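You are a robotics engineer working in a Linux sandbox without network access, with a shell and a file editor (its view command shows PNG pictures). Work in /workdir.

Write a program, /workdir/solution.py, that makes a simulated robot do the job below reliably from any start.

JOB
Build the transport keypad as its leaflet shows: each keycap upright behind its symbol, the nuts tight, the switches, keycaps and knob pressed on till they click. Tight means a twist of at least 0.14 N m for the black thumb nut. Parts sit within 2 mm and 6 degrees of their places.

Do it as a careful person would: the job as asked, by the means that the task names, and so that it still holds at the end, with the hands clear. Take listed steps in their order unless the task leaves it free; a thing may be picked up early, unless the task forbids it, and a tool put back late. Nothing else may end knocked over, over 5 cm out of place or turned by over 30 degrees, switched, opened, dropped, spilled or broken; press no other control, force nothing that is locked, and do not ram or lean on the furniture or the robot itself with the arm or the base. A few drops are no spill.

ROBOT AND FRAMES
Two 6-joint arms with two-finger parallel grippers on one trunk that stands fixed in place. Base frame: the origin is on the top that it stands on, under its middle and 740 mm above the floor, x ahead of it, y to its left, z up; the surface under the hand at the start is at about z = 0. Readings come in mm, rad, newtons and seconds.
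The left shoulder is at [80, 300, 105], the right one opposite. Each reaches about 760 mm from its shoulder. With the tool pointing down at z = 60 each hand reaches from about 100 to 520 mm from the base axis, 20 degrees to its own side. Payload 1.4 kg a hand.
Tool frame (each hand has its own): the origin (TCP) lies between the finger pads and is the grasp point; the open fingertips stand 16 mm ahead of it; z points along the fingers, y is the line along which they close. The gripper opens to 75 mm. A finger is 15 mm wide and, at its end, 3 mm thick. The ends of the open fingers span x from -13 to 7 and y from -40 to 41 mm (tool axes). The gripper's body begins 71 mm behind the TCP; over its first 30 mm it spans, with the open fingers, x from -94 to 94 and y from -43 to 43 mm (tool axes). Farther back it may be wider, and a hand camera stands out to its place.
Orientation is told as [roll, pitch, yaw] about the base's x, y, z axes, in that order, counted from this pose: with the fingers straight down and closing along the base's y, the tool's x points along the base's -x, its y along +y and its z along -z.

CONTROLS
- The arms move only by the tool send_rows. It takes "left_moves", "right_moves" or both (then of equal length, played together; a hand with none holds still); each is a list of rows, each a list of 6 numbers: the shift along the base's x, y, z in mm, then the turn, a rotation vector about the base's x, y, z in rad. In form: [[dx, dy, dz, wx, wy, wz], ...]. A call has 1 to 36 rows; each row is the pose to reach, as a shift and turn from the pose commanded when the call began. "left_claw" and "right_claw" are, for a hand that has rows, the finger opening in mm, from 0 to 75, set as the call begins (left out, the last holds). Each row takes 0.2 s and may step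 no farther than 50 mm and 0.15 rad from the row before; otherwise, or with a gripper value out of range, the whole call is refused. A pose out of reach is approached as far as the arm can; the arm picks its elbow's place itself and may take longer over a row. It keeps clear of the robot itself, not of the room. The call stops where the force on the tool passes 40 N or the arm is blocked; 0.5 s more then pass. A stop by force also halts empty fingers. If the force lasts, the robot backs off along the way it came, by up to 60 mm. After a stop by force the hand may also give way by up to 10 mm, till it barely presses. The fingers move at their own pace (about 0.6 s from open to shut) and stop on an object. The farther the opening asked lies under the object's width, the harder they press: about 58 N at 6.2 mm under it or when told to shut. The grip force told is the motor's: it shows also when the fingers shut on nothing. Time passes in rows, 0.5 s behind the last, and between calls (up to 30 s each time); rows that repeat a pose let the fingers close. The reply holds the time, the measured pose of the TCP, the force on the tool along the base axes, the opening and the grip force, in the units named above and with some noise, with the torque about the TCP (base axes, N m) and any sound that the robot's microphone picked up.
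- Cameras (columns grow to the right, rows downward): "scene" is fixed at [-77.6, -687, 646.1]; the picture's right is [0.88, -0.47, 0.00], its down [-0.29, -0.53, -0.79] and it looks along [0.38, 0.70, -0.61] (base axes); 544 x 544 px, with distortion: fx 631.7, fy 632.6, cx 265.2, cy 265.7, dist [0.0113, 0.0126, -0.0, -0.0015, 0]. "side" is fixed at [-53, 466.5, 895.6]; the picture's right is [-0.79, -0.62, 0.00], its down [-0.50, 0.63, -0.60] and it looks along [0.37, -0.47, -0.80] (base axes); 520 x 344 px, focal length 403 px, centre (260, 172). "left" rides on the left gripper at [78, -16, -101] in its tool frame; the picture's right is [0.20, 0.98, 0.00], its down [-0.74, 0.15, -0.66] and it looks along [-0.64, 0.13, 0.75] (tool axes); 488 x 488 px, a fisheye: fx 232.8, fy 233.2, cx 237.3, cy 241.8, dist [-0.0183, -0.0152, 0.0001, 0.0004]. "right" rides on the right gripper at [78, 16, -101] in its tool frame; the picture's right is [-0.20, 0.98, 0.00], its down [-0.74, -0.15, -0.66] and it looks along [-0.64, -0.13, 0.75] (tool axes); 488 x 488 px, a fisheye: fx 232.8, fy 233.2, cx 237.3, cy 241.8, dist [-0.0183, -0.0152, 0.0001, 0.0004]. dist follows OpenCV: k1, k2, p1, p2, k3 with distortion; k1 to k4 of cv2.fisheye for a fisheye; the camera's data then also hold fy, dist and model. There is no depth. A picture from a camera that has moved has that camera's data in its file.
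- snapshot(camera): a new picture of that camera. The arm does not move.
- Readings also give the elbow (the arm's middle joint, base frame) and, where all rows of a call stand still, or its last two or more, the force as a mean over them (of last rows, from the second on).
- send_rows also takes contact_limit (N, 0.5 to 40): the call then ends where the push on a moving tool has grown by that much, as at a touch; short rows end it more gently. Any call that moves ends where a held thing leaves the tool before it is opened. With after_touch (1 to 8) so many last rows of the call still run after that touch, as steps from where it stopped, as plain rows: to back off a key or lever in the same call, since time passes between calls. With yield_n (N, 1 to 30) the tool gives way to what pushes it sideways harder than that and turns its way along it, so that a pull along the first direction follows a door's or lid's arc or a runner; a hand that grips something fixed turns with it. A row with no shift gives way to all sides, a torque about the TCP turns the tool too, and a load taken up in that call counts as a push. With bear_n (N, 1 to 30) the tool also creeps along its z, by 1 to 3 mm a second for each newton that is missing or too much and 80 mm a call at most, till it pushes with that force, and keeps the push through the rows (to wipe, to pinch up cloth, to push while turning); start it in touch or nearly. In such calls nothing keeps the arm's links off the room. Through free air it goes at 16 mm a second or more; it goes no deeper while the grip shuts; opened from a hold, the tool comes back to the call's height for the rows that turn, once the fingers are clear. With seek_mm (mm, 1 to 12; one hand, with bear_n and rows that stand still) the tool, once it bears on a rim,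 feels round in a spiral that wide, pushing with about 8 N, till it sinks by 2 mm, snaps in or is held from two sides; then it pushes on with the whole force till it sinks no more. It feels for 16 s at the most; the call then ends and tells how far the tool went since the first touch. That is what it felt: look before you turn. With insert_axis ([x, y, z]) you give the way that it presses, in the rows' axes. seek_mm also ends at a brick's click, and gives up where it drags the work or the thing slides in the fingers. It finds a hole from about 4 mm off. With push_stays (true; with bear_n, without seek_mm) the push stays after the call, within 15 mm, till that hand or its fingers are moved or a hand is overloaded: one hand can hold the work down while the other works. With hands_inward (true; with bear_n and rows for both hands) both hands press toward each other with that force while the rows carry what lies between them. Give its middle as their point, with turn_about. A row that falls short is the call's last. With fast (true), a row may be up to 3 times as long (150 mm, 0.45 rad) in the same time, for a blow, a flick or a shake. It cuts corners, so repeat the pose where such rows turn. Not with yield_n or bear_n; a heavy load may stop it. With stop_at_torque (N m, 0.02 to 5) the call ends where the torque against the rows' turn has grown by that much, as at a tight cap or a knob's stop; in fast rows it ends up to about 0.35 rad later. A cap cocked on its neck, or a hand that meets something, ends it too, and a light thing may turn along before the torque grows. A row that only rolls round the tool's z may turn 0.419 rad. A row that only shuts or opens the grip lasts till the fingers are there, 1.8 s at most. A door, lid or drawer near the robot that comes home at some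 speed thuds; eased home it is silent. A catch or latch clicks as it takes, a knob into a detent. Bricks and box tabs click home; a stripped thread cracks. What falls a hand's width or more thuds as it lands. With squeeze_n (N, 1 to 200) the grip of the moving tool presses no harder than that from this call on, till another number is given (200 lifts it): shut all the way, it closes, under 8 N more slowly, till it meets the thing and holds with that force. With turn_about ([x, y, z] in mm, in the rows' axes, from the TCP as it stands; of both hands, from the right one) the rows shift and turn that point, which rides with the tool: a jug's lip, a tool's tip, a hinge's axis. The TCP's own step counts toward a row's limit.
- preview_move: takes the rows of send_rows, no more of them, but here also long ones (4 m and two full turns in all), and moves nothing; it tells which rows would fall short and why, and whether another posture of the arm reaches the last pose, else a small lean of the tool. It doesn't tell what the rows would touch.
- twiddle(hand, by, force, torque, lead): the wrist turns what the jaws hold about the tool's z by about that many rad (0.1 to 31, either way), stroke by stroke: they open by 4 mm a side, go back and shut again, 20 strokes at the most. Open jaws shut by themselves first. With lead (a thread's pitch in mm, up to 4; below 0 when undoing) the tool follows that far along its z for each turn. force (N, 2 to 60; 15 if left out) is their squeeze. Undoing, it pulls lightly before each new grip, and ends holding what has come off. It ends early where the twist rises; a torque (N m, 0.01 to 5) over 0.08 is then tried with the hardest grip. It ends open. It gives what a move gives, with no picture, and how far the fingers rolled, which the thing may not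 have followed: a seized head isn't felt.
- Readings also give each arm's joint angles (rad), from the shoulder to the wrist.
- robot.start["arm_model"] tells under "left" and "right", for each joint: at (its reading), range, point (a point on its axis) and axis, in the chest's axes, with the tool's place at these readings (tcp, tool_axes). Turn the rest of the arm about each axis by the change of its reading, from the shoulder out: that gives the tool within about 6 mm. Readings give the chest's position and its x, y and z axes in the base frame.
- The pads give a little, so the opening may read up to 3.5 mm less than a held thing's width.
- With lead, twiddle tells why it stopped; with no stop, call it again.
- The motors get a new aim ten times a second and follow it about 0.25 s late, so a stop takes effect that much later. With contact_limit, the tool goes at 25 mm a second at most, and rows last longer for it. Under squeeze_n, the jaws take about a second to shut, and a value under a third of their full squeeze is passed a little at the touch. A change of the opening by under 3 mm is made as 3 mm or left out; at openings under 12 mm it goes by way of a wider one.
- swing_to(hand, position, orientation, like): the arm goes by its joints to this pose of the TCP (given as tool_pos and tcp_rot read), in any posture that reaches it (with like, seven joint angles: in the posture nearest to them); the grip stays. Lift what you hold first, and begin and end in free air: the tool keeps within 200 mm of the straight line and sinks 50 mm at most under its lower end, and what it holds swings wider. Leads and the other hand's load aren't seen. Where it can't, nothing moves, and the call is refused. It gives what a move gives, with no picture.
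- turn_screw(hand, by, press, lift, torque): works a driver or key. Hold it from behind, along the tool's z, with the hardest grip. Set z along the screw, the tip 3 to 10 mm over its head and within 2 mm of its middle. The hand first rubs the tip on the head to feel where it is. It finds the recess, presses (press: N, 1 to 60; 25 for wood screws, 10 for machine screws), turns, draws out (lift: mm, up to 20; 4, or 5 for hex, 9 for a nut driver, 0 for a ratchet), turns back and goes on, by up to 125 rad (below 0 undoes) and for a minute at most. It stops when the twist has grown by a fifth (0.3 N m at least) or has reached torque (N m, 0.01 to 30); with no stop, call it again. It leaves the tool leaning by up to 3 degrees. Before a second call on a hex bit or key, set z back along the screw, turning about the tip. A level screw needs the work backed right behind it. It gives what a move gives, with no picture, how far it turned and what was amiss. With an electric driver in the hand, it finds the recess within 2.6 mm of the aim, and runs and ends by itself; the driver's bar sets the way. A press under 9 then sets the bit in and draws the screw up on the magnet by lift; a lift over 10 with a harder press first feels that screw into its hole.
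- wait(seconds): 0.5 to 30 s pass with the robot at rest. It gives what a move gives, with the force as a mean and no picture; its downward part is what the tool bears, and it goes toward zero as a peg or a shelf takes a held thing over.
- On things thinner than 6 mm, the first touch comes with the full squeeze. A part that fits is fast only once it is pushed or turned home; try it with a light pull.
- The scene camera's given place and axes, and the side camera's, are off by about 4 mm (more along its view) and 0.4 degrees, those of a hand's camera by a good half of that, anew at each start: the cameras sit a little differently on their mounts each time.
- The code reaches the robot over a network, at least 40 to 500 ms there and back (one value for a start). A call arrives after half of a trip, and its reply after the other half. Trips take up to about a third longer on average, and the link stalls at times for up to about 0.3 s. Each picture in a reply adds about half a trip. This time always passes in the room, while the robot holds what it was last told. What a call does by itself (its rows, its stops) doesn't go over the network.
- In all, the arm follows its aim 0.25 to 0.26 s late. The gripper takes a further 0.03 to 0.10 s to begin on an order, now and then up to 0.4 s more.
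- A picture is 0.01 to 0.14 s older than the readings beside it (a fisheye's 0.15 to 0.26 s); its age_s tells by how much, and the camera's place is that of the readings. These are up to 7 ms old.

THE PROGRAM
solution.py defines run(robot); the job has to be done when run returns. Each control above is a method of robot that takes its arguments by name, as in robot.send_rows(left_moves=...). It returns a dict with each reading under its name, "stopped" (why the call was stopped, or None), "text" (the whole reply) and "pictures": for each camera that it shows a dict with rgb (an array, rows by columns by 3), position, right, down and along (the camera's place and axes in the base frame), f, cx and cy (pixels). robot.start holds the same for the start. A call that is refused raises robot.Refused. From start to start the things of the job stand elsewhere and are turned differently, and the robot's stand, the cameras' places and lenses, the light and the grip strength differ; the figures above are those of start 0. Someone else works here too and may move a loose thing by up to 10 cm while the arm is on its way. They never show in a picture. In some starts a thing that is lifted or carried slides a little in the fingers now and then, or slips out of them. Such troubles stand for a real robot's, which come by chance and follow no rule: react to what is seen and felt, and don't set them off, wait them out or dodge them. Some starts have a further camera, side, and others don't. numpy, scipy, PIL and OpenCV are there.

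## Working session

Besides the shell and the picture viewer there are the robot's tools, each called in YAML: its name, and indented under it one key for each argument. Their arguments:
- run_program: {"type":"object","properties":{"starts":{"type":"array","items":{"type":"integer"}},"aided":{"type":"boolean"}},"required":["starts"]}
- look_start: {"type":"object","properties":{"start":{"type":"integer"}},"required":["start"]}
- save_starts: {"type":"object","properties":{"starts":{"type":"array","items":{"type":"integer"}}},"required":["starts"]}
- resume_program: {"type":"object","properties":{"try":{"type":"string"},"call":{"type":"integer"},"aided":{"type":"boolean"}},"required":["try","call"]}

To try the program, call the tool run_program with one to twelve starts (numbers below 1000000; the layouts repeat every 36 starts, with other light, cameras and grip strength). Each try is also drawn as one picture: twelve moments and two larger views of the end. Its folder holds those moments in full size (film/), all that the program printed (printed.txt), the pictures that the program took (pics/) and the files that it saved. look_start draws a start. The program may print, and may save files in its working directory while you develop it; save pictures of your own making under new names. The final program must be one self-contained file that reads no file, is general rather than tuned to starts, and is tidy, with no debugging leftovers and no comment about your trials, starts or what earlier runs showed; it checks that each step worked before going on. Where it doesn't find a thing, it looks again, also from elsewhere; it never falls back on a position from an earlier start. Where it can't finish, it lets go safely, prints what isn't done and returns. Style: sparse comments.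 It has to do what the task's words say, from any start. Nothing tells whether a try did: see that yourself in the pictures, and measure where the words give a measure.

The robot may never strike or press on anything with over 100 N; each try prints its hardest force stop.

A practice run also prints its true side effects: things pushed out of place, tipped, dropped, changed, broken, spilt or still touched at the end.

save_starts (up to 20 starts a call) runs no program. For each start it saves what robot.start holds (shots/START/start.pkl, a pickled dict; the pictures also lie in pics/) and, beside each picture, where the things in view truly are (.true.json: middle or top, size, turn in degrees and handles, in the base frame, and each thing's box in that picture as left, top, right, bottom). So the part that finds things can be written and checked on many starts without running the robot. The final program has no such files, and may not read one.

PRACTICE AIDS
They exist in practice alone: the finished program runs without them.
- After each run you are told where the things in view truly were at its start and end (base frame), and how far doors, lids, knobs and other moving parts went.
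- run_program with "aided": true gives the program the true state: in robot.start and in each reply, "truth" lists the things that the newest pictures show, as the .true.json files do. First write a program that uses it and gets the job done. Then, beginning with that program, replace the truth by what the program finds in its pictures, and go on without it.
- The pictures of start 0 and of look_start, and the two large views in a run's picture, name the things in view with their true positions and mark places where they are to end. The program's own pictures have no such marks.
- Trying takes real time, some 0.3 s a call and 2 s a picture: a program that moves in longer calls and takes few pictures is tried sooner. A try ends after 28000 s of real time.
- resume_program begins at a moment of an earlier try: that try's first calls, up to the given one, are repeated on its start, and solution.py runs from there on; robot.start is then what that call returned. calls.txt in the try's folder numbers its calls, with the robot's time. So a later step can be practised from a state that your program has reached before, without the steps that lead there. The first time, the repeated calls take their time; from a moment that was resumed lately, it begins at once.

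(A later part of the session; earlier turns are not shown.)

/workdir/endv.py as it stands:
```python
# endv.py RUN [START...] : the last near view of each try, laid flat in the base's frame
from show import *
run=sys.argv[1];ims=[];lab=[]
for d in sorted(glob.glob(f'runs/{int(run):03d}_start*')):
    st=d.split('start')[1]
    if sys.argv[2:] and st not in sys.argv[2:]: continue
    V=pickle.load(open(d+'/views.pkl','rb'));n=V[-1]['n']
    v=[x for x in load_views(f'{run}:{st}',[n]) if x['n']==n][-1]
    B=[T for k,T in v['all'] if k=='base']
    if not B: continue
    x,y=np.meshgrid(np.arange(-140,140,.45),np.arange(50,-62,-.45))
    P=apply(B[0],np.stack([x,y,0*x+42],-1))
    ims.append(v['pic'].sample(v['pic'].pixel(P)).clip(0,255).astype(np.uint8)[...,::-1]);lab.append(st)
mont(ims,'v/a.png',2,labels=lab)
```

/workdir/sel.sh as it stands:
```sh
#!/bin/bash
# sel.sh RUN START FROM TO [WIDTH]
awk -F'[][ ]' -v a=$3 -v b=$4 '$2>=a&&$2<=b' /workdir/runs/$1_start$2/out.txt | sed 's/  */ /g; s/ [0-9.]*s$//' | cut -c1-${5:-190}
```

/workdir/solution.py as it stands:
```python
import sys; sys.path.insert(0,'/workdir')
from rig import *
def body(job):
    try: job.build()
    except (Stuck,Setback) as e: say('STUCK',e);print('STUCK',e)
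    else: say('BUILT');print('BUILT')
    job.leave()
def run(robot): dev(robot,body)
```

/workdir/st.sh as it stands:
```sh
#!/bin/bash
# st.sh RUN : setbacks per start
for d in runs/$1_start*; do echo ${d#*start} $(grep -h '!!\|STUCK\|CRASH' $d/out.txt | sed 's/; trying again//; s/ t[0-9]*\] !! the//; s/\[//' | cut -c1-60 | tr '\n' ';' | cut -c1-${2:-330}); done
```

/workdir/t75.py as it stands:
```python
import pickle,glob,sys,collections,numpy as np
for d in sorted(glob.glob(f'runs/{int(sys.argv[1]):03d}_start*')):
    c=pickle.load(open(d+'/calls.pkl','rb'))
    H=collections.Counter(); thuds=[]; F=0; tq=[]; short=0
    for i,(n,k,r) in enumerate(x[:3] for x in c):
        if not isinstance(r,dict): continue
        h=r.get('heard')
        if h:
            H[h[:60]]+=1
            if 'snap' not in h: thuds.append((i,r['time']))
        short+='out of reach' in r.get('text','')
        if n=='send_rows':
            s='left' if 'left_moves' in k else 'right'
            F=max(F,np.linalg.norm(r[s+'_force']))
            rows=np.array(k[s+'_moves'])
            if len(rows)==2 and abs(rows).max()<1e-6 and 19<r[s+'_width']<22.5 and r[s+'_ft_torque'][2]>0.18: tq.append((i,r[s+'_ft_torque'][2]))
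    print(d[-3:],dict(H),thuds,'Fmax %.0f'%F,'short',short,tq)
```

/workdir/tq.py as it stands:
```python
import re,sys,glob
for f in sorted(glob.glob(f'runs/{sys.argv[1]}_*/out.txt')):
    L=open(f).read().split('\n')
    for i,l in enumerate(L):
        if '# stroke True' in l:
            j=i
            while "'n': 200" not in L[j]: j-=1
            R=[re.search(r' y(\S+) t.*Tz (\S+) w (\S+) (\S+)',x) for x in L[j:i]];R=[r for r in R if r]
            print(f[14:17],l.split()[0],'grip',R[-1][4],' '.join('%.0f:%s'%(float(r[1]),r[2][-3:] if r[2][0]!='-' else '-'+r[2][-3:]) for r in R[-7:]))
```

run_program:
  starts: [540,541,542,544,545,548,549,550,551,553,554,570]

```text
start 540: the program ran to its end; ended at 1401 s after 889 calls; force stops 0; side effects: none; picture: runs/036_start540/film.png
truly, at the start (base frame, mm): keypad base middle [314.0, -1.0, 20.0], turned 154.0 degrees; circuit board middle [488.0, 269.0, 21.0], turned 162.0 degrees; switch plate middle [379.0, 267.0, 19.0], turned -90.0 degrees; black thumb nut middle [437.0, -205.0, 15.0], turned 101.0 degrees; black thumb nut middle [436.0, -249.0, 15.0], turned 99.0 degrees; key switch middle [291.0, 351.0, 16.0], turned -90.0 degrees; key switch middle [291.0, 295.0, 16.0], turned -90.0 degrees; key switch middle [291.0, 239.0, 16.0], turned -90.0 degrees; key switch middle [291.0, 183.0, 16.0], turned -90.0 degrees; key switch middle [231.0, 323.0, 16.0], turned -90.0 degrees; key switch middle [242.0, 282.0, 16.0], turned 165.0 degrees; key switch middle [231.0, 211.0, 16.0], turned -90.0 degrees; grey keycap middle [252.0, -225.0, 13.0], turned -94.0 degrees; blue keycap middle [320.0, -257.0, 13.0], turned -94.0 degrees; green keycap middle [252.0, -343.0, 13.0], turned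 -21.0 degrees; white keycap middle [312.0, -369.0, 13.0], turned -94.0 degrees
truly, at the end (base frame, mm): keypad base middle [227.0, -42.0, 20.0], turned 29.0 degrees; circuit board middle [226.0, -43.0, 30.0], turned 29.0 degrees; switch plate middle [228.0, -43.0, 27.0], turned 29.0 degrees; black thumb nut middle [327.0, 14.0, 35.0], turned 87.0 degrees; black thumb nut middle [126.0, -99.0, 35.0], turned 4.0 degrees; key switch middle [152.0, -85.0, 31.0], turned -151.0 degrees; key switch middle [192.0, -63.0, 31.0], turned 29.0 degrees; key switch middle [232.0, -40.0, 31.0], turned 29.0 degrees; key switch middle [172.0, -74.0, 31.0], turned 29.0 degrees; key switch middle [272.0, -18.0, 31.0], turned -151.0 degrees; key switch middle [212.0, -52.0, 31.0], turned 119.0 degrees; key switch middle [252.0, -29.0, 31.0], turned -151.0 degrees; grey keycap middle [152.0, -85.0, 41.0], turned 30.0 degrees; blue keycap middle [172.0, -74.0, 41.0], turned 29.0 degrees; green keycap middle [192.0, -63.0, 41.0], turned 30.0 degrees; white keycap middle [212.0, -52.0, 41.0], turned 29.0 degrees
BUILT

start 541: the program ran to its end; ended at 1323 s after 888 calls; force stops 0; side effects: none; picture: runs/036_start541/film.png
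truly, at the start (base frame, mm): keypad base middle [208.0, 39.0, 20.0], turned -148.0 degrees; circuit board middle [380.0, 420.0, 26.0], turned 92.0 degrees; switch plate middle [324.0, 336.0, 19.0], turned -92.0 degrees; black thumb nut middle [373.0, -170.0, 15.0], turned 179.0 degrees; black thumb nut middle [372.0, -230.0, 15.0], turned 179.0 degrees; key switch middle [244.0, 406.0, 16.0], turned 122.0 degrees; key switch middle [256.0, 356.0, 16.0], turned 40.0 degrees; key switch middle [235.0, 311.0, 16.0], turned -92.0 degrees; key switch middle [233.0, 255.0, 16.0], turned -92.0 degrees; key switch middle [178.0, 397.0, 16.0], turned -92.0 degrees; key switch middle [176.0, 341.0, 16.0], turned -92.0 degrees; key switch middle [174.0, 285.0, 16.0], turned -92.0 degrees; grey keycap middle [208.0, -202.0, 13.0], turned -91.0 degrees; blue keycap middle [277.0, -231.0, 13.0], turned -91.0 degrees; green keycap middle [203.0, -296.0, 13.0], turned -26.0 degrees; white keycap middle [290.0, -327.0, 13.0], turned -105.0 degrees
truly, at the end (base frame, mm): keypad base middle [265.0, -1.0, 20.0], turned -30.0 degrees; circuit board middle [265.0, -1.0, 30.0], turned -30.0 degrees; switch plate middle [265.0, 0.0, 27.0], turned -30.0 degrees; black thumb nut middle [165.0, 57.0, 35.0], turned 176.0 degrees; black thumb nut middle [364.0, -59.0, 35.0], turned 120.0 degrees; key switch middle [190.0, 43.0, 31.0], turned -30.0 degrees; key switch middle [210.0, 32.0, 31.0], turned 60.0 degrees; key switch middle [250.0, 9.0, 31.0], turned 150.0 degrees; key switch middle [230.0, 20.0, 31.0], turned -30.0 degrees; key switch middle [310.0, -26.0, 31.0], turned 150.0 degrees; key switch middle [290.0, -14.0, 31.0], turned 150.0 degrees; key switch middle [270.0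, -3.0, 31.0], turned -30.0 degrees; grey keycap middle [190.0, 43.0, 40.0], turned -30.0 degrees; blue keycap middle [210.0, 32.0, 40.0], turned -30.0 degrees; green keycap middle [230.0, 20.0, 40.0], turned -30.0 degrees; white keycap middle [250.0, 9.0, 40.0], turned -30.0 degrees
BUILT

start 542: the program ran to its end; ended at 1373 s after 913 calls; force stops 0; side effects: none; picture: runs/036_start542/film.png
truly, at the start (base frame, mm): keypad base middle [260.0, 135.0, 20.0], turned 167.0 degrees; circuit board middle [467.0, 428.0, 28.0], turned 50.0 degrees; switch plate middle [372.0, 373.0, 19.0], turned -88.0 degrees; black thumb nut middle [420.0, -140.0, 15.0], turned -128.0 degrees; black thumb nut middle [418.0, -189.0, 15.0], turned 175.0 degrees; key switch middle [284.0, 455.0, 16.0], turned -89.0 degrees; key switch middle [287.0, 419.0, 16.0], turned 103.0 degrees; key switch middle [286.0, 343.0, 16.0], turned -89.0 degrees; key switch middle [287.0, 287.0, 16.0], turned -89.0 degrees; key switch middle [206.0, 440.0, 16.0], turned 137.0 degrees; key switch middle [225.0, 370.0, 16.0], turned -89.0 degrees; key switch middle [218.0, 333.0, 16.0], turned -18.0 degrees; grey keycap middle [256.0, -149.0, 13.0], turned -95.0 degrees; blue keycap middle [324.0, -183.0, 13.0], turned -95.0 degrees; green keycap middle [247.0, -261.0, 13.0], turned -95.0 degrees; white keycap middle [314.0, -295.0, 13.0], turned -95.0 degrees
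truly, at the end (base frame, mm): keypad base middle [191.0, -13.0, 20.0], turned -131.0 degrees; circuit board middle [191.0, -12.0, 30.0], turned -131.0 degrees; switch plate middle [191.0, -13.0, 27.0], turned -130.0 degrees; black thumb nut middle [265.0, 74.0, 35.0], turned 97.0 degrees; black thumb nut middle [116.0, -101.0, 35.0], turned 66.0 degrees; key switch middle [248.0, 53.0, 31.0], turned 49.0 degrees; key switch middle [233.0, 36.0, 31.0], turned -130.0 degrees; key switch middle [173.0, -34.0, 31.0], turned 49.0 degrees; key switch middle [218.0, 18.0, 31.0], turned -130.0 degrees; key switch middle [158.0, -52.0, 31.0], turned 49.0 degrees; key switch middle [203.0, 1.0, 31.0], turned 50.0 degrees; key switch middle [188.0, -17.0, 31.0], turned 140.0 degrees; grey keycap middle [248.0, 53.0, 40.0], turned -131.0 degrees; blue keycap middle [233.0, 36.0, 40.0], turned -131.0 degrees; green keycap middle [218.0, 18.0, 40.0], turned -131.0 degrees; white keycap middle [203.0, 1.0, 40.0], turned -131.0 degrees
BUILT

start 544: the program ran to its end; ended at 1579 s after 929 calls; force stops 0; side effects: none; picture: runs/036_start544/film.png
truly, at the start (base frame, mm): keypad base middle [320.0, 48.0, 20.0], turned -176.0 degrees; circuit board middle [476.0, 454.0, 27.0], turned -86.0 degrees; switch plate middle [374.0, 396.0, 19.0], turned -87.0 degrees; black thumb nut middle [412.0, -120.0, 15.0], turned 179.0 degrees; black thumb nut middle [411.0, -180.0, 15.0], turned 179.0 degrees; key switch middle [282.0, 475.0, 16.0], turned -87.0 degrees; key switch middle [285.0, 419.0, 16.0], turned -87.0 degrees; key switch middle [288.0, 363.0, 16.0], turned -87.0 degrees; key switch middle [291.0, 307.0, 16.0], turned -87.0 degrees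; key switch middle [216.0, 456.0, 16.0], turned 167.0 degrees; key switch middle [227.0, 388.0, 16.0], turned -87.0 degrees; key switch middle [219.0, 322.0, 16.0], turned -101.0 degrees; grey keycap middle [234.0, -162.0, 13.0], turned 135.0 degrees; blue keycap middle [316.0, -181.0, 13.0], turned -91.0 degrees; green keycap middle [245.0, -264.0, 13.0], turned -91.0 degrees; white keycap middle [296.0, -306.0, 13.0], turned 38.0 degrees
truly, at the end (base frame, mm): keypad base middle [257.0, 40.0, 20.0], turned -21.0 degrees; circuit board middle [257.0, 40.0, 30.0], turned -21.0 degrees; switch plate middle [258.0, 40.0, 27.0], turned -20.0 degrees; black thumb nut middle [149.0, 81.0, 35.0], turned 42.0 degrees; black thumb nut middle [365.0, 0.0, 35.0], turned 11.0 degrees; key switch middle [176.0, 70.0, 31.0], turned -110.0 degrees; key switch middle [198.0, 62.0, 31.0], turned 160.0 degrees; key switch middle [262.0, 38.0, 31.0], turned 159.0 degrees; key switch middle [219.0, 54.0, 31.0], turned 159.0 degrees; key switch middle [305.0, 22.0, 31.0], turned 159.0 degrees; key switch middle [241.0, 46.0, 31.0], turned 160.0 degrees; key switch middle [284.0, 30.0, 31.0], turned 160.0 degrees; grey keycap middle [176.0, 70.0, 41.0], turned -20.0 degrees; blue keycap middle [198.0, 62.0, 41.0], turned -21.0 degrees; green keycap middle [219.0, 54.0, 41.0], turned -21.0 degrees; white keycap middle [241.0, 46.0, 41.0], turned -111.0 degrees
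BUILT

start 545: the program ran to its end; ended at 1225 s after 843 calls; force stops 0; side effects: none; picture: runs/036_start545/film.png
truly, at the start (base frame, mm): keypad base middle [341.0, 34.0, 20.0], turned 8.0 degrees; circuit board middle [430.0, 503.0, 29.0], turned -58.0 degrees; switch plate middle [385.0, 391.0, 19.0], turned -91.0 degrees; black thumb nut middle [424.0, -120.0, 15.0], turned 175.0 degrees; black thumb nut middle [419.0, -180.0, 15.0], turned 175.0 degrees; key switch middle [298.0, 477.0, 16.0], turned -91.0 degrees; key switch middle [297.0, 439.0, 16.0], turned -90.0 degrees; key switch middle [296.0, 365.0, 16.0], turned -91.0 degrees; key switch middle [295.0, 309.0, 16.0], turned -91.0 degrees; key switch middle [237.0, 449.0, 16.0], turned -91.0 degrees; key switch middle [237.0, 393.0, 16.0], turned -91.0 degrees; key switch middle [252.0, 321.0, 16.0], turned 127.0 degrees; grey keycap middle [243.0, -118.0, 13.0], turned -87.0 degrees; blue keycap middle [324.0, -173.0, 13.0], turned -95.0 degrees; green keycap middle [247.0, -251.0, 13.0], turned -95.0 degrees; white keycap middle [299.0, -273.0, 13.0], turned 21.0 degrees
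truly, at the end (base frame, mm): keypad base middle [250.0, 32.0, 20.0], turned -21.0 degrees; circuit board middle [251.0, 32.0, 30.0], turned -21.0 degrees; switch plate middle [251.0, 33.0, 27.0], turned -21.0 degrees; black thumb nut middle [358.0, -9.0, 35.0], turned -49.0 degrees; black thumb nut middle [143.0, 73.0, 35.0], turned 106.0 degrees; key switch middle [170.0, 64.0, 31.0], turned -111.0 degrees; key switch middle [191.0, 55.0, 31.0], turned 159.0 degrees; key switch middle [298.0, 15.0, 31.0], turned 159.0 degrees; key switch middle [213.0, 47.0, 31.0], turned 159.0 degrees; key switch middle [255.0, 31.0, 31.0], turned 159.0 degrees; key switch middle [234.0, 39.0, 31.0], turned 159.0 degrees; key switch middle [277.0, 23.0, 31.0], turned 159.0 degrees; grey keycap middle [170.0, 64.0, 40.0], turned -21.0 degrees; blue keycap middle [191.0, 55.0, 40.0], turned -20.0 degrees; green keycap middle [213.0, 47.0, 40.0], turned -21.0 degrees; white keycap middle [234.0, 39.0, 40.0], turned -110.0 degrees
BUILT

start 548: the program ran to its end; ended at 1354 s after 850 calls; force stops 0; side effects: none; picture: runs/036_start548/film.png
truly, at the start (base frame, mm): keypad base middle [304.0, -189.0, 20.0], turned -12.0 degrees; circuit board middle [509.0, 225.0, 20.0], turned -136.0 degrees; switch plate middle [377.0, 185.0, 19.0], turned -86.0 degrees; black thumb nut middle [411.0, -330.0, 15.0], turned 176.0 degrees; black thumb nut middle [407.0, -390.0, 15.0], turned 176.0 degrees; key switch middle [284.0, 263.0, 16.0], turned -86.0 degrees; key switch middle [288.0, 207.0, 16.0], turned -86.0 degrees; key switch middle [292.0, 151.0, 16.0], turned -86.0 degrees; key switch middle [296.0, 95.0, 16.0], turned -86.0 degrees; key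 switch middle [226.0, 231.0, 16.0], turned -86.0 degrees; key switch middle [240.0, 183.0, 16.0], turned -164.0 degrees; key switch middle [234.0, 119.0, 16.0], turned -86.0 degrees; grey keycap middle [244.0, -353.0, 13.0], turned -94.0 degrees; blue keycap middle [312.0, -386.0, 13.0], turned -94.0 degrees; green keycap middle [228.0, -463.0, 13.0], turned -170.0 degrees; white keycap middle [316.0, -516.0, 13.0], turned -118.0 degrees
truly, at the end (base frame, mm): keypad base middle [247.0, -53.0, 20.0], turned 19.0 degrees; circuit board middle [247.0, -53.0, 30.0], turned 19.0 degrees; switch plate middle [247.0, -54.0, 27.0], turned 19.0 degrees; black thumb nut middle [356.0, -16.0, 35.0], turned -24.0 degrees; black thumb nut middle [138.0, -90.0, 35.0], turned -102.0 degrees; key switch middle [295.0, -37.0, 31.0], turned 19.0 degrees; key switch middle [164.0, -82.0, 31.0], turned 19.0 degrees; key switch middle [186.0, -75.0, 31.0], turned 19.0 degrees; key switch middle [230.0, -60.0, 31.0], turned -71.0 degrees; key switch middle [273.0, -45.0, 31.0], turned 19.0 degrees; key switch middle [251.0, -52.0, 31.0], turned -161.0 degrees; key switch middle [208.0, -67.0, 31.0], turned 19.0 degrees; grey keycap middle [164.0, -82.0, 40.0], turned 19.0 degrees; blue keycap middle [186.0, -75.0, 40.0], turned 18.0 degrees; green keycap middle [208.0, -67.0, 40.0], turned 19.0 degrees; white keycap middle [230.0, -60.0, 40.0], turned -71.0 degrees
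BUILT

start 549: the program ran to its end; ended at 1798 s after 1205 calls; force stops 0; side effects: none; picture: runs/036_start549/film.png
truly, at the start (base frame, mm): keypad base middle [356.0, 99.0, 20.0], turned -19.0 degrees; circuit board middle [422.0, 421.0, 29.0], turned -85.0 degrees; switch plate middle [373.0, 377.0, 19.0], turned -92.0 degrees; black thumb nut middle [397.0, -132.0, 15.0], turned 169.0 degrees; black thumb nut middle [413.0, -193.0, 15.0], turned 179.0 degrees; key switch middle [288.0, 464.0, 16.0], turned -92.0 degrees; key switch middle [286.0, 408.0, 16.0], turned -92.0 degrees; key switch middle [285.0, 352.0, 16.0], turned -92.0 degrees; key switch middle [283.0, 296.0, 16.0], turned -92.0 degrees; key switch middle [227.0, 437.0, 16.0], turned -92.0 degrees; key switch middle [209.0, 384.0, 16.0], turned 22.0 degrees; key switch middle [224.0, 326.0, 16.0], turned -92.0 degrees; grey keycap middle [241.0, -161.0, 13.0], turned 25.0 degrees; blue keycap middle [317.0, -193.0, 13.0], turned -91.0 degrees; green keycap middle [246.0, -275.0, 13.0], turned -91.0 degrees; white keycap middle [315.0, -305.0, 13.0], turned -91.0 degrees
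truly, at the end (base frame, mm): keypad base middle [252.0, 31.0, 20.0], turned -20.0 degrees; circuit board middle [251.0, 30.0, 30.0], turned -20.0 degrees; switch plate middle [251.0, 30.0, 27.0], turned -20.0 degrees; black thumb nut middle [360.0, -9.0, 35.0], turned -42.0 degrees; black thumb nut middle [144.0, 70.0, 35.0], turned 137.0 degrees; key switch middle [170.0, 60.0, 31.0], turned -110.0 degrees; key switch middle [191.0, 52.0, 31.0], turned 160.0 degrees; key switch middle [234.0, 36.0, 31.0], turned 160.0 degrees; key switch middle [213.0, 44.0, 31.0], turned 160.0 degrees; key switch middle [256.0, 28.0, 31.0], turned 160.0 degrees; key switch middle [278.0, 20.0, 31.0], turned -110.0 degrees; key switch middle [299.0, 12.0, 31.0], turned 160.0 degrees; grey keycap middle [170.0, 60.0, 40.0], turned -21.0 degrees; blue keycap middle [191.0, 52.0, 40.0], turned -20.0 degrees; green keycap middle [213.0, 44.0, 40.0], turned -20.0 degrees; white keycap middle [234.0, 36.0, 40.0], turned 160.0 degrees
BUILT

start 550: the program ran to its end; ended at 1258 s after 890 calls; force stops 0; side effects: none; picture: runs/036_start550/film.png
truly, at the start (base frame, mm): keypad base middle [249.0, 18.0, 20.0], turned -7.0 degrees; circuit board middle [426.0, 433.0, 26.0], turned -161.0 degrees; switch plate middle [319.0, 349.0, 19.0], turned -88.0 degrees; black thumb nut middle [370.0, -190.0, 15.0], turned 174.0 degrees; black thumb nut middle [377.0, -253.0, 15.0], turned 48.0 degrees; key switch middle [243.0, 442.0, 16.0], turned -179.0 degrees; key switch middle [241.0, 387.0, 16.0], turned -90.0 degrees; key switch middle [232.0, 318.0, 16.0], turned -88.0 degrees; key switch middle [234.0, 262.0, 16.0], turned -88.0 degrees; key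 switch middle [169.0, 400.0, 16.0], turned -88.0 degrees; key switch middle [171.0, 344.0, 16.0], turned -88.0 degrees; key switch middle [173.0, 288.0, 16.0], turned -88.0 degrees; grey keycap middle [202.0, -208.0, 13.0], turned -96.0 degrees; blue keycap middle [269.0, -243.0, 13.0], turned -96.0 degrees; green keycap middle [191.0, -338.0, 13.0], turned 18.0 degrees; white keycap middle [258.0, -354.0, 13.0], turned -96.0 degrees
truly, at the end (base frame, mm): keypad base middle [235.0, 10.0, 20.0], turned 139.0 degrees; circuit board middle [234.0, 10.0, 30.0], turned 139.0 degrees; switch plate middle [235.0, 10.0, 27.0], turned 139.0 degrees; black thumb nut middle [147.0, 85.0, 35.0], turned 37.0 degrees; black thumb nut middle [322.0, -65.0, 35.0], turned 174.0 degrees; key switch middle [301.0, -47.0, 31.0], turned 139.0 degrees; key switch middle [283.0, -32.0, 31.0], turned 139.0 degrees; key switch middle [249.0, -2.0, 31.0], turned 139.0 degrees; key switch middle [266.0, -17.0, 31.0], turned -41.0 degrees; key switch middle [197.0, 43.0, 31.0], turned 139.0 degrees; key switch middle [231.0, 13.0, 31.0], turned 139.0 degrees; key switch middle [214.0, 28.0, 31.0], turned -41.0 degrees; grey keycap middle [301.0, -47.0, 41.0], turned 139.0 degrees; blue keycap middle [283.0, -32.0, 41.0], turned 139.0 degrees; green keycap middle [266.0, -17.0, 41.0], turned 139.0 degrees; white keycap middle [249.0, -2.0, 41.0], turned -41.0 degrees
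BUILT

start 551: the program ran to its end; ended at 1253 s after 901 calls; force stops 0; side effects: none; picture: runs/036_start551/film.png
truly, at the start (base frame, mm): keypad base middle [340.0, 48.0, 20.0], turned -26.0 degrees; circuit board middle [422.0, 443.0, 28.0], turned 98.0 degrees; switch plate middle [379.0, 333.0, 19.0], turned -87.0 degrees; black thumb nut middle [416.0, -115.0, 15.0], turned -180.0 degrees; black thumb nut middle [436.0, -181.0, 15.0], turned -122.0 degrees; key switch middle [287.0, 413.0, 16.0], turned -87.0 degrees; key switch middle [290.0, 357.0, 16.0], turned -87.0 degrees; key switch middle [311.0, 307.0, 16.0], turned 125.0 degrees; key switch middle [295.0, 245.0, 16.0], turned -87.0 degrees; key switch middle [228.0, 382.0, 16.0], turned -87.0 degrees; key switch middle [231.0, 326.0, 16.0], turned -87.0 degrees; key switch middle [234.0, 270.0, 16.0], turned -87.0 degrees; grey keycap middle [251.0, -149.0, 13.0], turned -90.0 degrees; blue keycap middle [321.0, -177.0, 13.0], turned -90.0 degrees; green keycap middle [251.0, -261.0, 13.0], turned -90.0 degrees; white keycap middle [331.0, -280.0, 13.0], turned 17.0 degrees
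truly, at the end (base frame, mm): keypad base middle [252.0, 25.0, 20.0], turned 159.0 degrees; circuit board middle [252.0, 25.0, 30.0], turned 159.0 degrees; switch plate middle [251.0, 26.0, 27.0], turned 159.0 degrees; black thumb nut middle [145.0, 67.0, 35.0], turned 149.0 degrees; black thumb nut middle [359.0, -16.0, 35.0], turned 84.0 degrees; key switch middle [333.0, -5.0, 31.0], turned 159.0 degrees; key switch middle [268.0, 20.0, 31.0], turned 159.0 degrees; key switch middle [290.0, 11.0, 31.0], turned 159.0 degrees; key switch middle [311.0, 3.0, 31.0], turned -21.0 degrees; key switch middle [204.0, 45.0, 31.0], turned 159.0 degrees; key switch middle [247.0, 28.0, 31.0], turned 159.0 degrees; key switch middle [225.0, 36.0, 31.0], turned -21.0 degrees; grey keycap middle [333.0, -5.0, 41.0], turned 158.0 degrees; blue keycap middle [311.0, 3.0, 41.0], turned 159.0 degrees; green keycap middle [290.0, 11.0, 41.0], turned 159.0 degrees; white keycap middle [268.0, 20.0, 41.0], turned -111.0 degrees
BUILT

start 553: the program ran to its end; ended at 1404 s after 915 calls; force stops 0; side effects: none; picture: runs/036_start553/film.png
truly, at the start (base frame, mm): keypad base middle [225.0, 36.0, 20.0], turned -18.0 degrees; circuit board middle [386.0, 398.0, 26.0], turned 69.0 degrees; switch plate middle [329.0, 298.0, 19.0], turned -88.0 degrees; black thumb nut middle [366.0, -169.0, 15.0], turned -178.0 degrees; black thumb nut middle [367.0, -215.0, 15.0], turned -67.0 degrees; key switch middle [237.0, 379.0, 16.0], turned -88.0 degrees; key switch middle [239.0, 323.0, 16.0], turned -88.0 degrees; key switch middle [242.0, 267.0, 16.0], turned -88.0 degrees; key switch middle [244.0, 211.0, 16.0], turned -88.0 degrees; key switch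 middle [178.0, 348.0, 16.0], turned -88.0 degrees; key switch middle [188.0, 298.0, 16.0], turned -31.0 degrees; key switch middle [173.0, 218.0, 16.0], turned 46.0 degrees; grey keycap middle [186.0, -223.0, 13.0], turned -99.0 degrees; blue keycap middle [274.0, -234.0, 13.0], turned -88.0 degrees; green keycap middle [207.0, -321.0, 13.0], turned -88.0 degrees; white keycap middle [263.0, -332.0, 13.0], turned 70.0 degrees
truly, at the end (base frame, mm): keypad base middle [239.0, -43.0, 20.0], turned -160.0 degrees; circuit board middle [238.0, -43.0, 30.0], turned -160.0 degrees; switch plate middle [239.0, -42.0, 27.0], turned -160.0 degrees; black thumb nut middle [347.0, -4.0, 35.0], turned 161.0 degrees; black thumb nut middle [131.0, -82.0, 35.0], turned -147.0 degrees; key switch middle [321.0, -13.0, 31.0], turned -160.0 degrees; key switch middle [256.0, -36.0, 31.0], turned 20.0 degrees; key switch middle [299.0, -21.0, 31.0], turned -160.0 degrees; key switch middle [278.0, -29.0, 31.0], turned -160.0 degrees; key switch middle [191.0, -60.0, 31.0], turned 20.0 degrees; key switch middle [234.0, -44.0, 31.0], turned 110.0 degrees; key switch middle [213.0, -52.0, 31.0], turned -160.0 degrees; grey keycap middle [321.0, -13.0, 41.0], turned -160.0 degrees; blue keycap middle [299.0, -21.0, 41.0], turned -161.0 degrees; green keycap middle [278.0, -29.0, 41.0], turned -160.0 degrees; white keycap middle [256.0, -36.0, 41.0], turned 20.0 degrees
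BUILT

start 554: the program ran to its end; ended at 1281 s after 904 calls; force stops 0; side effects: none; picture: runs/036_start554/film.png
truly, at the start (base frame, mm): keypad base middle [346.0, 51.0, 20.0], turned -35.0 degrees; circuit board middle [413.0, 473.0, 29.0], turned -54.0 degrees; switch plate middle [374.0, 368.0, 19.0], turned -89.0 degrees; black thumb nut middle [421.0, -133.0, 15.0], turned -180.0 degrees; black thumb nut middle [421.0, -193.0, 15.0], turned -180.0 degrees; key switch middle [285.0, 450.0, 16.0], turned -89.0 degrees; key switch middle [286.0, 394.0, 16.0], turned -89.0 degrees; key switch middle [286.0, 338.0, 16.0], turned -89.0 degrees; key switch middle [287.0, 282.0, 16.0], turned -89.0 degrees; key switch middle [210.0, 433.0, 16.0], turned 157.0 degrees; key switch middle [222.0, 379.0, 16.0], turned 18.0 degrees; key switch middle [227.0, 309.0, 16.0], turned -89.0 degrees; grey keycap middle [256.0, -167.0, 13.0], turned -90.0 degrees; blue keycap middle [325.0, -177.0, 13.0], turned 101.0 degrees; green keycap middle [270.0, -280.0, 13.0], turned 51.0 degrees; white keycap middle [326.0, -307.0, 13.0], turned -90.0 degrees
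truly, at the end (base frame, mm): keypad base middle [234.0, 27.0, 20.0], turned -30.0 degrees; circuit board middle [234.0, 28.0, 30.0], turned -30.0 degrees; switch plate middle [234.0, 27.0, 27.0], turned -30.0 degrees; black thumb nut middle [333.0, -31.0, 35.0], turned 137.0 degrees; black thumb nut middle [134.0, 85.0, 35.0], turned 33.0 degrees; key switch middle [159.0, 72.0, 31.0], turned -121.0 degrees; key switch middle [179.0, 60.0, 31.0], turned 149.0 degrees; key switch middle [219.0, 37.0, 31.0], turned 149.0 degrees; key switch middle [199.0, 48.0, 31.0], turned -31.0 degrees; key switch middle [278.0, 2.0, 31.0], turned 149.0 degrees; key switch middle [239.0, 25.0, 31.0], turned -120.0 degrees; key switch middle [258.0, 13.0, 31.0], turned 149.0 degrees; grey keycap middle [159.0, 72.0, 41.0], turned -31.0 degrees; blue keycap middle [179.0, 60.0, 41.0], turned -31.0 degrees; green keycap middle [199.0, 48.0, 41.0], turned -30.0 degrees; white keycap middle [219.0, 37.0, 41.0], turned -31.0 degrees
BUILT

start 570: the program ran to its end; ended at 1420 s after 845 calls; force stops 0; side effects: none; picture: runs/036_start570/film.png
truly, at the start (base frame, mm): keypad base middle [256.0, 24.0, 20.0], turned -6.0 degrees; circuit board middle [483.0, 430.0, 27.0], turned -95.0 degrees; switch plate middle [380.0, 369.0, 19.0], turned -88.0 degrees; black thumb nut middle [406.0, -139.0, 15.0], turned 107.0 degrees; black thumb nut middle [393.0, -216.0, 15.0], turned 131.0 degrees; key switch middle [289.0, 450.0, 16.0], turned -88.0 degrees; key switch middle [289.0, 408.0, 16.0], turned -66.0 degrees; key switch middle [293.0, 338.0, 16.0], turned -88.0 degrees; key switch middle [295.0, 282.0, 16.0], turned -88.0 degrees; key switch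 middle [246.0, 433.0, 16.0], turned -88.0 degrees; key switch middle [232.0, 364.0, 16.0], turned -88.0 degrees; key switch middle [234.0, 308.0, 16.0], turned -88.0 degrees; grey keycap middle [253.0, -146.0, 13.0], turned -100.0 degrees; blue keycap middle [300.0, -183.0, 13.0], turned 37.0 degrees; green keycap middle [233.0, -256.0, 13.0], turned -100.0 degrees; white keycap middle [287.0, -275.0, 13.0], turned 170.0 degrees
truly, at the end (base frame, mm): keypad base middle [241.0, 30.0, 20.0], turned -30.0 degrees; circuit board middle [242.0, 30.0, 30.0], turned -30.0 degrees; switch plate middle [242.0, 29.0, 27.0], turned -30.0 degrees; black thumb nut middle [341.0, -28.0, 35.0], turned -47.0 degrees; black thumb nut middle [142.0, 87.0, 35.0], turned 8.0 degrees; key switch middle [166.0, 73.0, 31.0], turned -120.0 degrees; key switch middle [186.0, 62.0, 31.0], turned 150.0 degrees; key switch middle [286.0, 4.0, 31.0], turned 149.0 degrees; key switch middle [206.0, 50.0, 31.0], turned -31.0 degrees; key switch middle [266.0, 15.0, 31.0], turned 149.0 degrees; key switch middle [246.0, 27.0, 31.0], turned 149.0 degrees; key switch middle [226.0, 39.0, 31.0], turned 149.0 degrees; grey keycap middle [166.0, 73.0, 41.0], turned -30.0 degrees; blue keycap middle [186.0, 62.0, 41.0], turned -30.0 degrees; green keycap middle [206.0, 50.0, 41.0], turned -31.0 degrees; white keycap middle [226.0, 39.0, 40.0], turned 60.0 degrees
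BUILT
```

```bash
cd /workdir && cp keypad_035.py solution.py && ./st.sh 036 600; python3 t75.py 36 | cut -c1-300; python3 tq.py 036 | cut -c1-130; grep -h "# tight" runs/036_*/out.txt | wc -l; python3 endv.py 36
```

```text
540 42 base lies otherwise than thought;620 switch is not where it was;
541 48 base slipped out;
542
544
545
548
549 81 board slipped out;1061 purple slipped out;
550
551
553
554
570
540 {'snap': 15} [] Fmax 18 short 0 [(291, 0.21), (437, 0.21)]
541 {'snap': 15} [] Fmax 19 short 0 [(272, 0.24), (424, 0.23), (428, 0.31)]
542 {'snap': 15} [] Fmax 18 short 0 [(297, 0.19), (299, 0.28), (444, 0.27)]
544 {'snap': 15} [] Fmax 19 short 0 [(287, 0.21), (456, 0.2)]
545 {'snap': 15} [] Fmax 21 short 0 [(257, 0.27), (408, 0.21)]
548 {'snap': 15} [] Fmax 18 short 0 [(258, 0.19), (260, 0.29), (410, 0.22)]
549 {'snap': 15, 'thud': 1} [(1061, 1579.4)] Fmax 18 short 0 [(301, 0.26), (644, 0.24)]
550 {'snap': 15} [] Fmax 18 short 0 [(270, 0.23), (423, 0.2), (425, 0.26)]
551 {'snap': 15} [] Fmax 18 short 0 [(462, 0.23)]
553 {'snap': 15} [] Fmax 19 short 0 [(284, 0.22), (463, 0.19)]
554 {'snap': 15} [] Fmax 18 short 0 [(262, 0.23), (436, 0.2)]
570 {'snap': 15} [] Fmax 19 short 0 [(264, 0.21), (266, 0.21), (418, 0.2)]
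540 [291 grip 58.10 -163:.03 -163:.01 -177:.21 168:.31 168:.21
540 [437 grip 57.80 136:.06 121:.03 105:.01 90:.08 76:.12 61:.35 60:.21
541 [272 grip 50.60 108:.08 93:.08 78:.05 63:.19 48:.17 33:.32 33:.24
541 [428 grip 51.10 83:.16 69:.25 68:.23 53:.32 53:.17 38:.50 38:.31
542 [299 grip 57.90 -162:.00 -177:.08 169:.15 154:.31 154:.19 139:.52 139:.28
542 [444 grip 57.80 7:.07 -8:.10 -23:.19 -38:.20 -54:.22 -68:.35 -69:.27
544 [287 grip 58.50 100:.07 84:.08 70:.16 55:.12 40:.13 25:.36 25:.21
544 [456 grip 58.00 55:.00 40:.05 25:.18 10:.23 10:.15 -4:.36 -4:.20
545 [257 grip 51.80 102:.07 87:.05 72:.14 56:.22 42:.22 27:.37 26:.27
545 [408 grip 51.90 99:.09 84:.14 69:.03 54:.09 39:.17 24:.43 24:.21
548 [260 grip 57.60 165:.13 151:.29 151:.12 136:.27 136:.19 121:.35 121:.29
548 [410 grip 58.00 107:.10 92:.06 77:.10 62:.24 62:.14 47:.39 47:.22
549 [301 grip 59.90 -31:.09 -46:.16 -61:.22 -76:.28 -76:.16 -90:.39 -90:.26
549 [644 grip 60.00 -77:.01 -77:.13 -90:.29 -90:.24
550 [270 grip 58.40 67:.13 52:.08 37:.16 22:.31 22:.18 7:.37 7:.23
550 [425 grip 58.80 49:.09 34:.15 19:.22 5:.27 4:.20 -10:.37 -10:.26
551 [266 grip 52.60 130:.04 115:.08 100:.07 84:.08 69:.19 55:.34 55:.17
551 [462 grip 53.20 87:.23 87:.12 72:.30 72:.16 56:.19 42:.45 42:.23
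553 [284 grip 55.20 101:.06 85:.08 70:.13 55:.25 55:.15 41:.32 41:.22
553 [463 grip 54.60 -164:.01 -164:-.01 -179:.08 166:.10 151:.18 137:.43 136:.19
554 [262 grip 49.90 100:.06 84:.01 69:.09 54:.03 40:.16 25:.32 25:.23
554 [436 grip 49.40 45:.02 30:.05 16:.16 1:.24 1:.18 -14:.34 -14:.20
570 [266 grip 53.60 84:.09 69:.06 54:.15 39:.23 39:.21 24:.38 24:.21
570 [418 grip 53.70 8:.07 -7:.07 -22:.10 -37:.10 -53:.14 -68:.37 -68:.20
24
```

View /workdir/v/a.png

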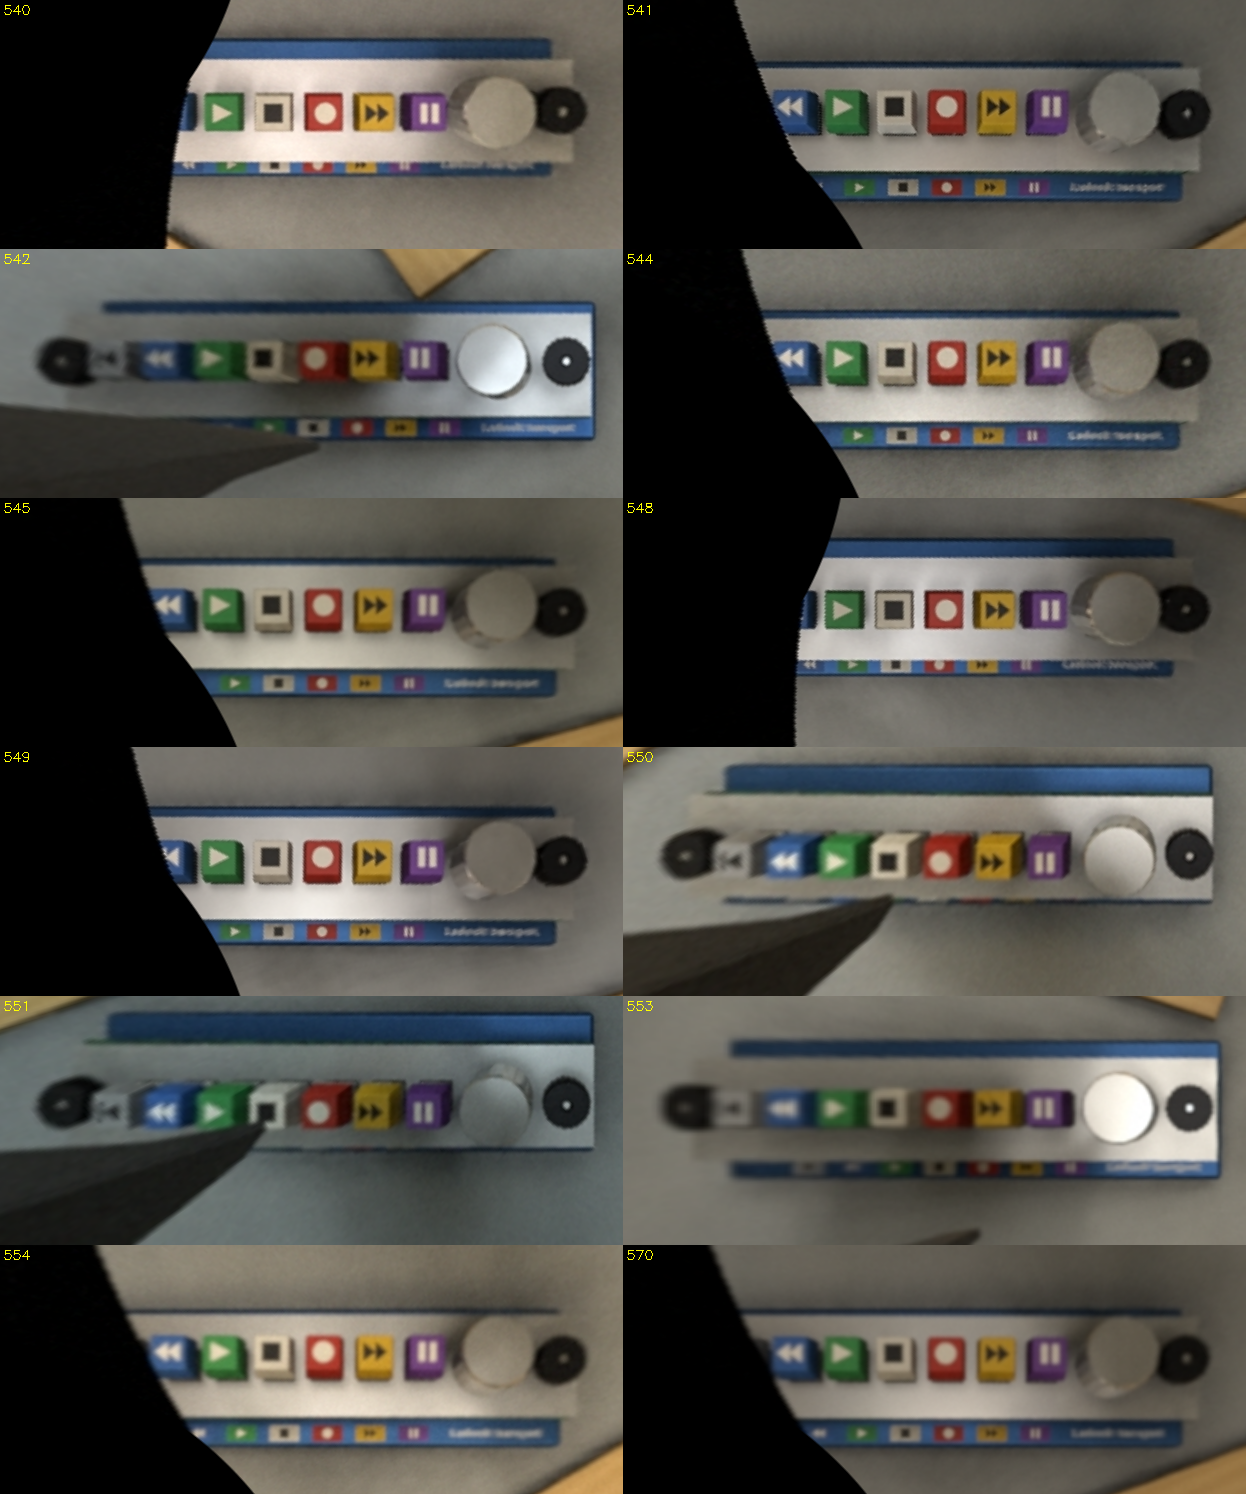

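```bash
cd /workdir && ./sel.sh 036 549 300 650 | grep "#\|==\|!!" | cut -c1-150 | head -70; ./sel.sh 036 549 1055 1150 | grep "#\|==\|!!" | cut -c1-130 | head -50
```

```text
[301 t549] # stroke True 18 31 h 0.97 -0.18 T 0.26 [247.82 30.69 0. 0. 0. -20.26]
[305 t553] # tight 0.24
[305 t553] == fit_on nut cpu86
[305 t553] == pick right nut ((19), (0)) cpu86
[305 t553] # route 9.00 9.00 30 (0, 500)
[306 t558] # route 4.40 4.40 30 (0, 500)
[308 t561] # unlike nut [0.09]
[318 t573] # grip nut 0.10 [ 0.51 -0.47 0.26 -0.09 -0.11 0.11]
[318 t573] # route 3.01 3.01 54 (0, 500)
[332 t593] # lowered nut 4.72 [ 0.26 -0.15] [0. 0.] False
[332 t593] # in nut 0 [ 0.25 0.15 -4.72 0.12 -0.05 -0.12]
[336 t598] # seated nut True [ 0.01 -0.01 5.66 0.01 0.02 -0. ]
[336 t598] == screw nut cpu87
[336 t598] # route 3.71 3.71 30 (0, 500)
[337 t603] # route 4.39 4.39 30 (0, 500)
[345 t616] # stroke False 11 12 h 5.38 -1.17 T 0.03 [249.43 30.66 0. 0. 0. -19.87]
[353 t628] # stroke False 11 12 h 5.37 0.42 T 0.02 [249.53 29.96 0. 0. 0. -19.97]
[361 t641] # stroke False 11 12 h 5.10 0.06 T 0.05 [248.92 29.63 0. 0. 0. -19.93]
[369 t653] # stroke False 11 12 h 4.88 -0.83 T 0.03 [249.42 30.26 0. 0. 0. -19.82]
[377 t665] # stroke False 11 12 h 4.85 0.09 T 0.04 [249.31 29.92 0. 0. 0. -19.88]
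[389 t680] # stroke False 11 12 h 4.73 -1.59 T 0.06 [249.17 29.84 0. 0. 0. -19.81]
[398 t694] # stroke False 11 12 h 4.64 0.24 T 0.01 [249.66 29.85 0. 0. 0. -19.81]
[407 t707] # stroke False 11 12 h 4.43 -1.60 T 0.05 [249.66 29.52 0. 0.01 0. -19.72]
[419 t723] # stroke False 11 12 h 4.28 -0.07 T 0.08 [249.64 29.75 0. 0.01 0. -19.69]
[427 t735] # stroke False 11 12 h 4.04 1.04 T 0.03 [249.83 29.35 0. 0.01 0. -19.67]
[440 t752] # stroke False 11 12 h 3.93 1.01 T 0.07 [249.71 29.29 0. 0.01 0. -19.67]
[449 t764] # stroke False 11 12 h 3.70 -0.92 T 0.10 [250.09 29.23 0. 0.01 0. -19.77]
[461 t781] # stroke False 11 12 h 3.58 -1.89 T 0.06 [249.09 28.93 0. 0.01 0. -19.86]
[470 t794] # stroke False 11 12 h 3.40 0.51 T 0.05 [249.64 29.1 0. 0.01 0. -19.86]
[483 t811] # stroke False 11 12 h 3.20 -0.16 T 0.05 [249.58 28.8 0. 0.01 -0. -19.72]
[492 t824] # stroke False 11 12 h 2.99 0.06 T 0.00 [250.19 28.89 0. 0.01 -0. -19.78]
[500 t836] # stroke False 11 12 h 2.82 -0.17 T 0.05 [249.93 28.98 0. 0.01 -0. -19.69]
[512 t852] # stroke False 11 12 h 2.58 -1.72 T 0.11 [249.91 29.16 0. 0.01 -0. -19.71]
[523 t867] # stroke False 11 12 h 2.36 -0.44 T 0.01 [249.87 29.07 0. 0.01 -0. -19.78]
[536 t884] # stroke False 11 12 h 2.28 0.87 T 0.02 [249.44 28.23 0. 0.01 -0. -19.91]
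[554 t905] # stroke False 11 12 h 1.96 1.02 T 0.03 [249.69 29.48 0. 0.01 -0. -19.62]
[569 t923] # stroke False 11 12 h 1.90 -0.25 T 0.03 [249.55 28.88 0. 0.01 -0. -19.64]
[585 t942] # stroke False 11 12 h 1.70 0.50 T 0.06 [250.77 28.9 0. 0.01 -0. -19.58]
[599 t958] # stroke False 11 12 h 1.41 -0.98 T 0.01 [249.98 29.06 0. 0.01 -0. -19.38]
[617 t979] # stroke False 11 12 h 1.31 -1.08 T 0.04 [251.16 28.76 0. 0.01 -0. -19.35]
[630 t995] # stroke False 11 12 h 1.15 -1.23 T 0.15 [250.56 29.29 0. 0.01 -0. -19.38]
[644 t1012] # stroke True 2 12 h 1.00 2.84 T 0.24 [250.82 29.1 0. 0.01 -0. -19.39]
[648 t1017] # tight 0.92
[648 t1017] == fit_on switch cpu100
[648 t1017] == pick left switch ((1), (0)) cpu100
[648 t1017] # route 4.79 4.79 30 (0, 500)
[650 t1024] # unlike switch [0.15]
[1060 t1576] # grip purple 0.30 [ 0.04 -0.53 0.04 0.01 -0.03 -0.09]
[1060 t1576] # route 9.00 9.00 70 (0, 500)
[1061 t1579] !! the purple slipped out; trying again
[1062 t1580] == fit_on purple cpu125
[1062 t1580] == find purple cpu125
[1062 t1580] # route 9.00 9.00 30 (0, 500)
[1064 t1584] # unlike grey [0.06 0.15 0.11 0.17]
[1064 t1584] # spot [ 275. -181. 8.] -0.17 (array([18., 18., 10.]), array([116, 66, 128])) 38.06
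[1064 t1584] == tip_over purple cpu126
[1064 t1584] == pick right purple ((3), (2)) cpu127
[1064 t1584] # route 9.00 9.00 30 (0, 500)
[1071 t1596] # grip purple 0.00 [-0.02 0.1 0.43 0.04 0.18 0.26]
[1071 t1596] # route 9.00 9.00 42 (0, 500)
[1082 t1613] == find purple cpu128
[1082 t1613] # route 9.00 9.00 30 (0, 500)
[1084 t1618] # unlike grey [0.07 0.18 0.12 0.18]
[1084 t1618] # spot [ 341. -220. 8.] -0.20 (array([13., 18., 18.]), array([116, 66, 128])) 89.18
[1084 t1618] == tip_over purple cpu129
[1084 t1618] == pick right purple ((0), (2)) cpu130
[1084 t1618] # route 9.00 9.00 30 (0, 500)
[1096 t1636] # grip purple -0.30 [ 0.32 -1.12 -0.76 0.11 0.12 0.16]
[1096 t1636] # route 9.00 9.00 42 (0, 500)
[1107 t1653] == find purple cpu130
[1107 t1653] # route 9.00 9.00 30 (0, 500)
[1109 t1658] # unlike grey [0.07 0.17 0.11 0.18]
[1109 t1658] # spot [ 339. -222. 8.] 0.22 (array([18., 18., 10.]), array([116, 66, 128])) 28.41
[1109 t1658] == pick right purple ((0), (0)) cpu132
[1109 t1658] # route 9.00 9.00 30 (0, 500)
[1111 t1661] # spot [ 341. -222. 8.] 0.21 (array([18., 18., 10.]), array([116, 66, 128])) 28.86
[1111 t1661] # unlike purple [0.07 0.14]
[1121 t1673] # grip purple -0.70 [-1.01 0.71 -1.12 0.06 -0.11 0.22]
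[1121 t1673] # route 9.00 9.00 70 (0, 500)
[1130 t1686] # lowered purple -1.15 [ 0.04 -0.01] [0. 0.] False
[1132 t1689] # in purple 0 [ 0.69 -0.54 1.84 -0.5 -0.25 0.09]
[1136 t1693] # seated purple True [-0.07 -0.07 -0.73 0.01 -0.04 0.14]
[1136 t1693] == fit_on grey cpu134
[1136 t1693] == pick right grey ((0), (0)) cpu134
[1136 t1693] # route 1.32 1.32 30 (0, 380)
[1138 t1697] # unlike grey [0.12 0.22 0.18 0.22]
[1149 t1710] # grip grey 0.30 [-0.03 -0.11 0.37 -0.06 0.16 0.06]
[1149 t1710] # route 9.00 9.00 70 (0, 500)
```

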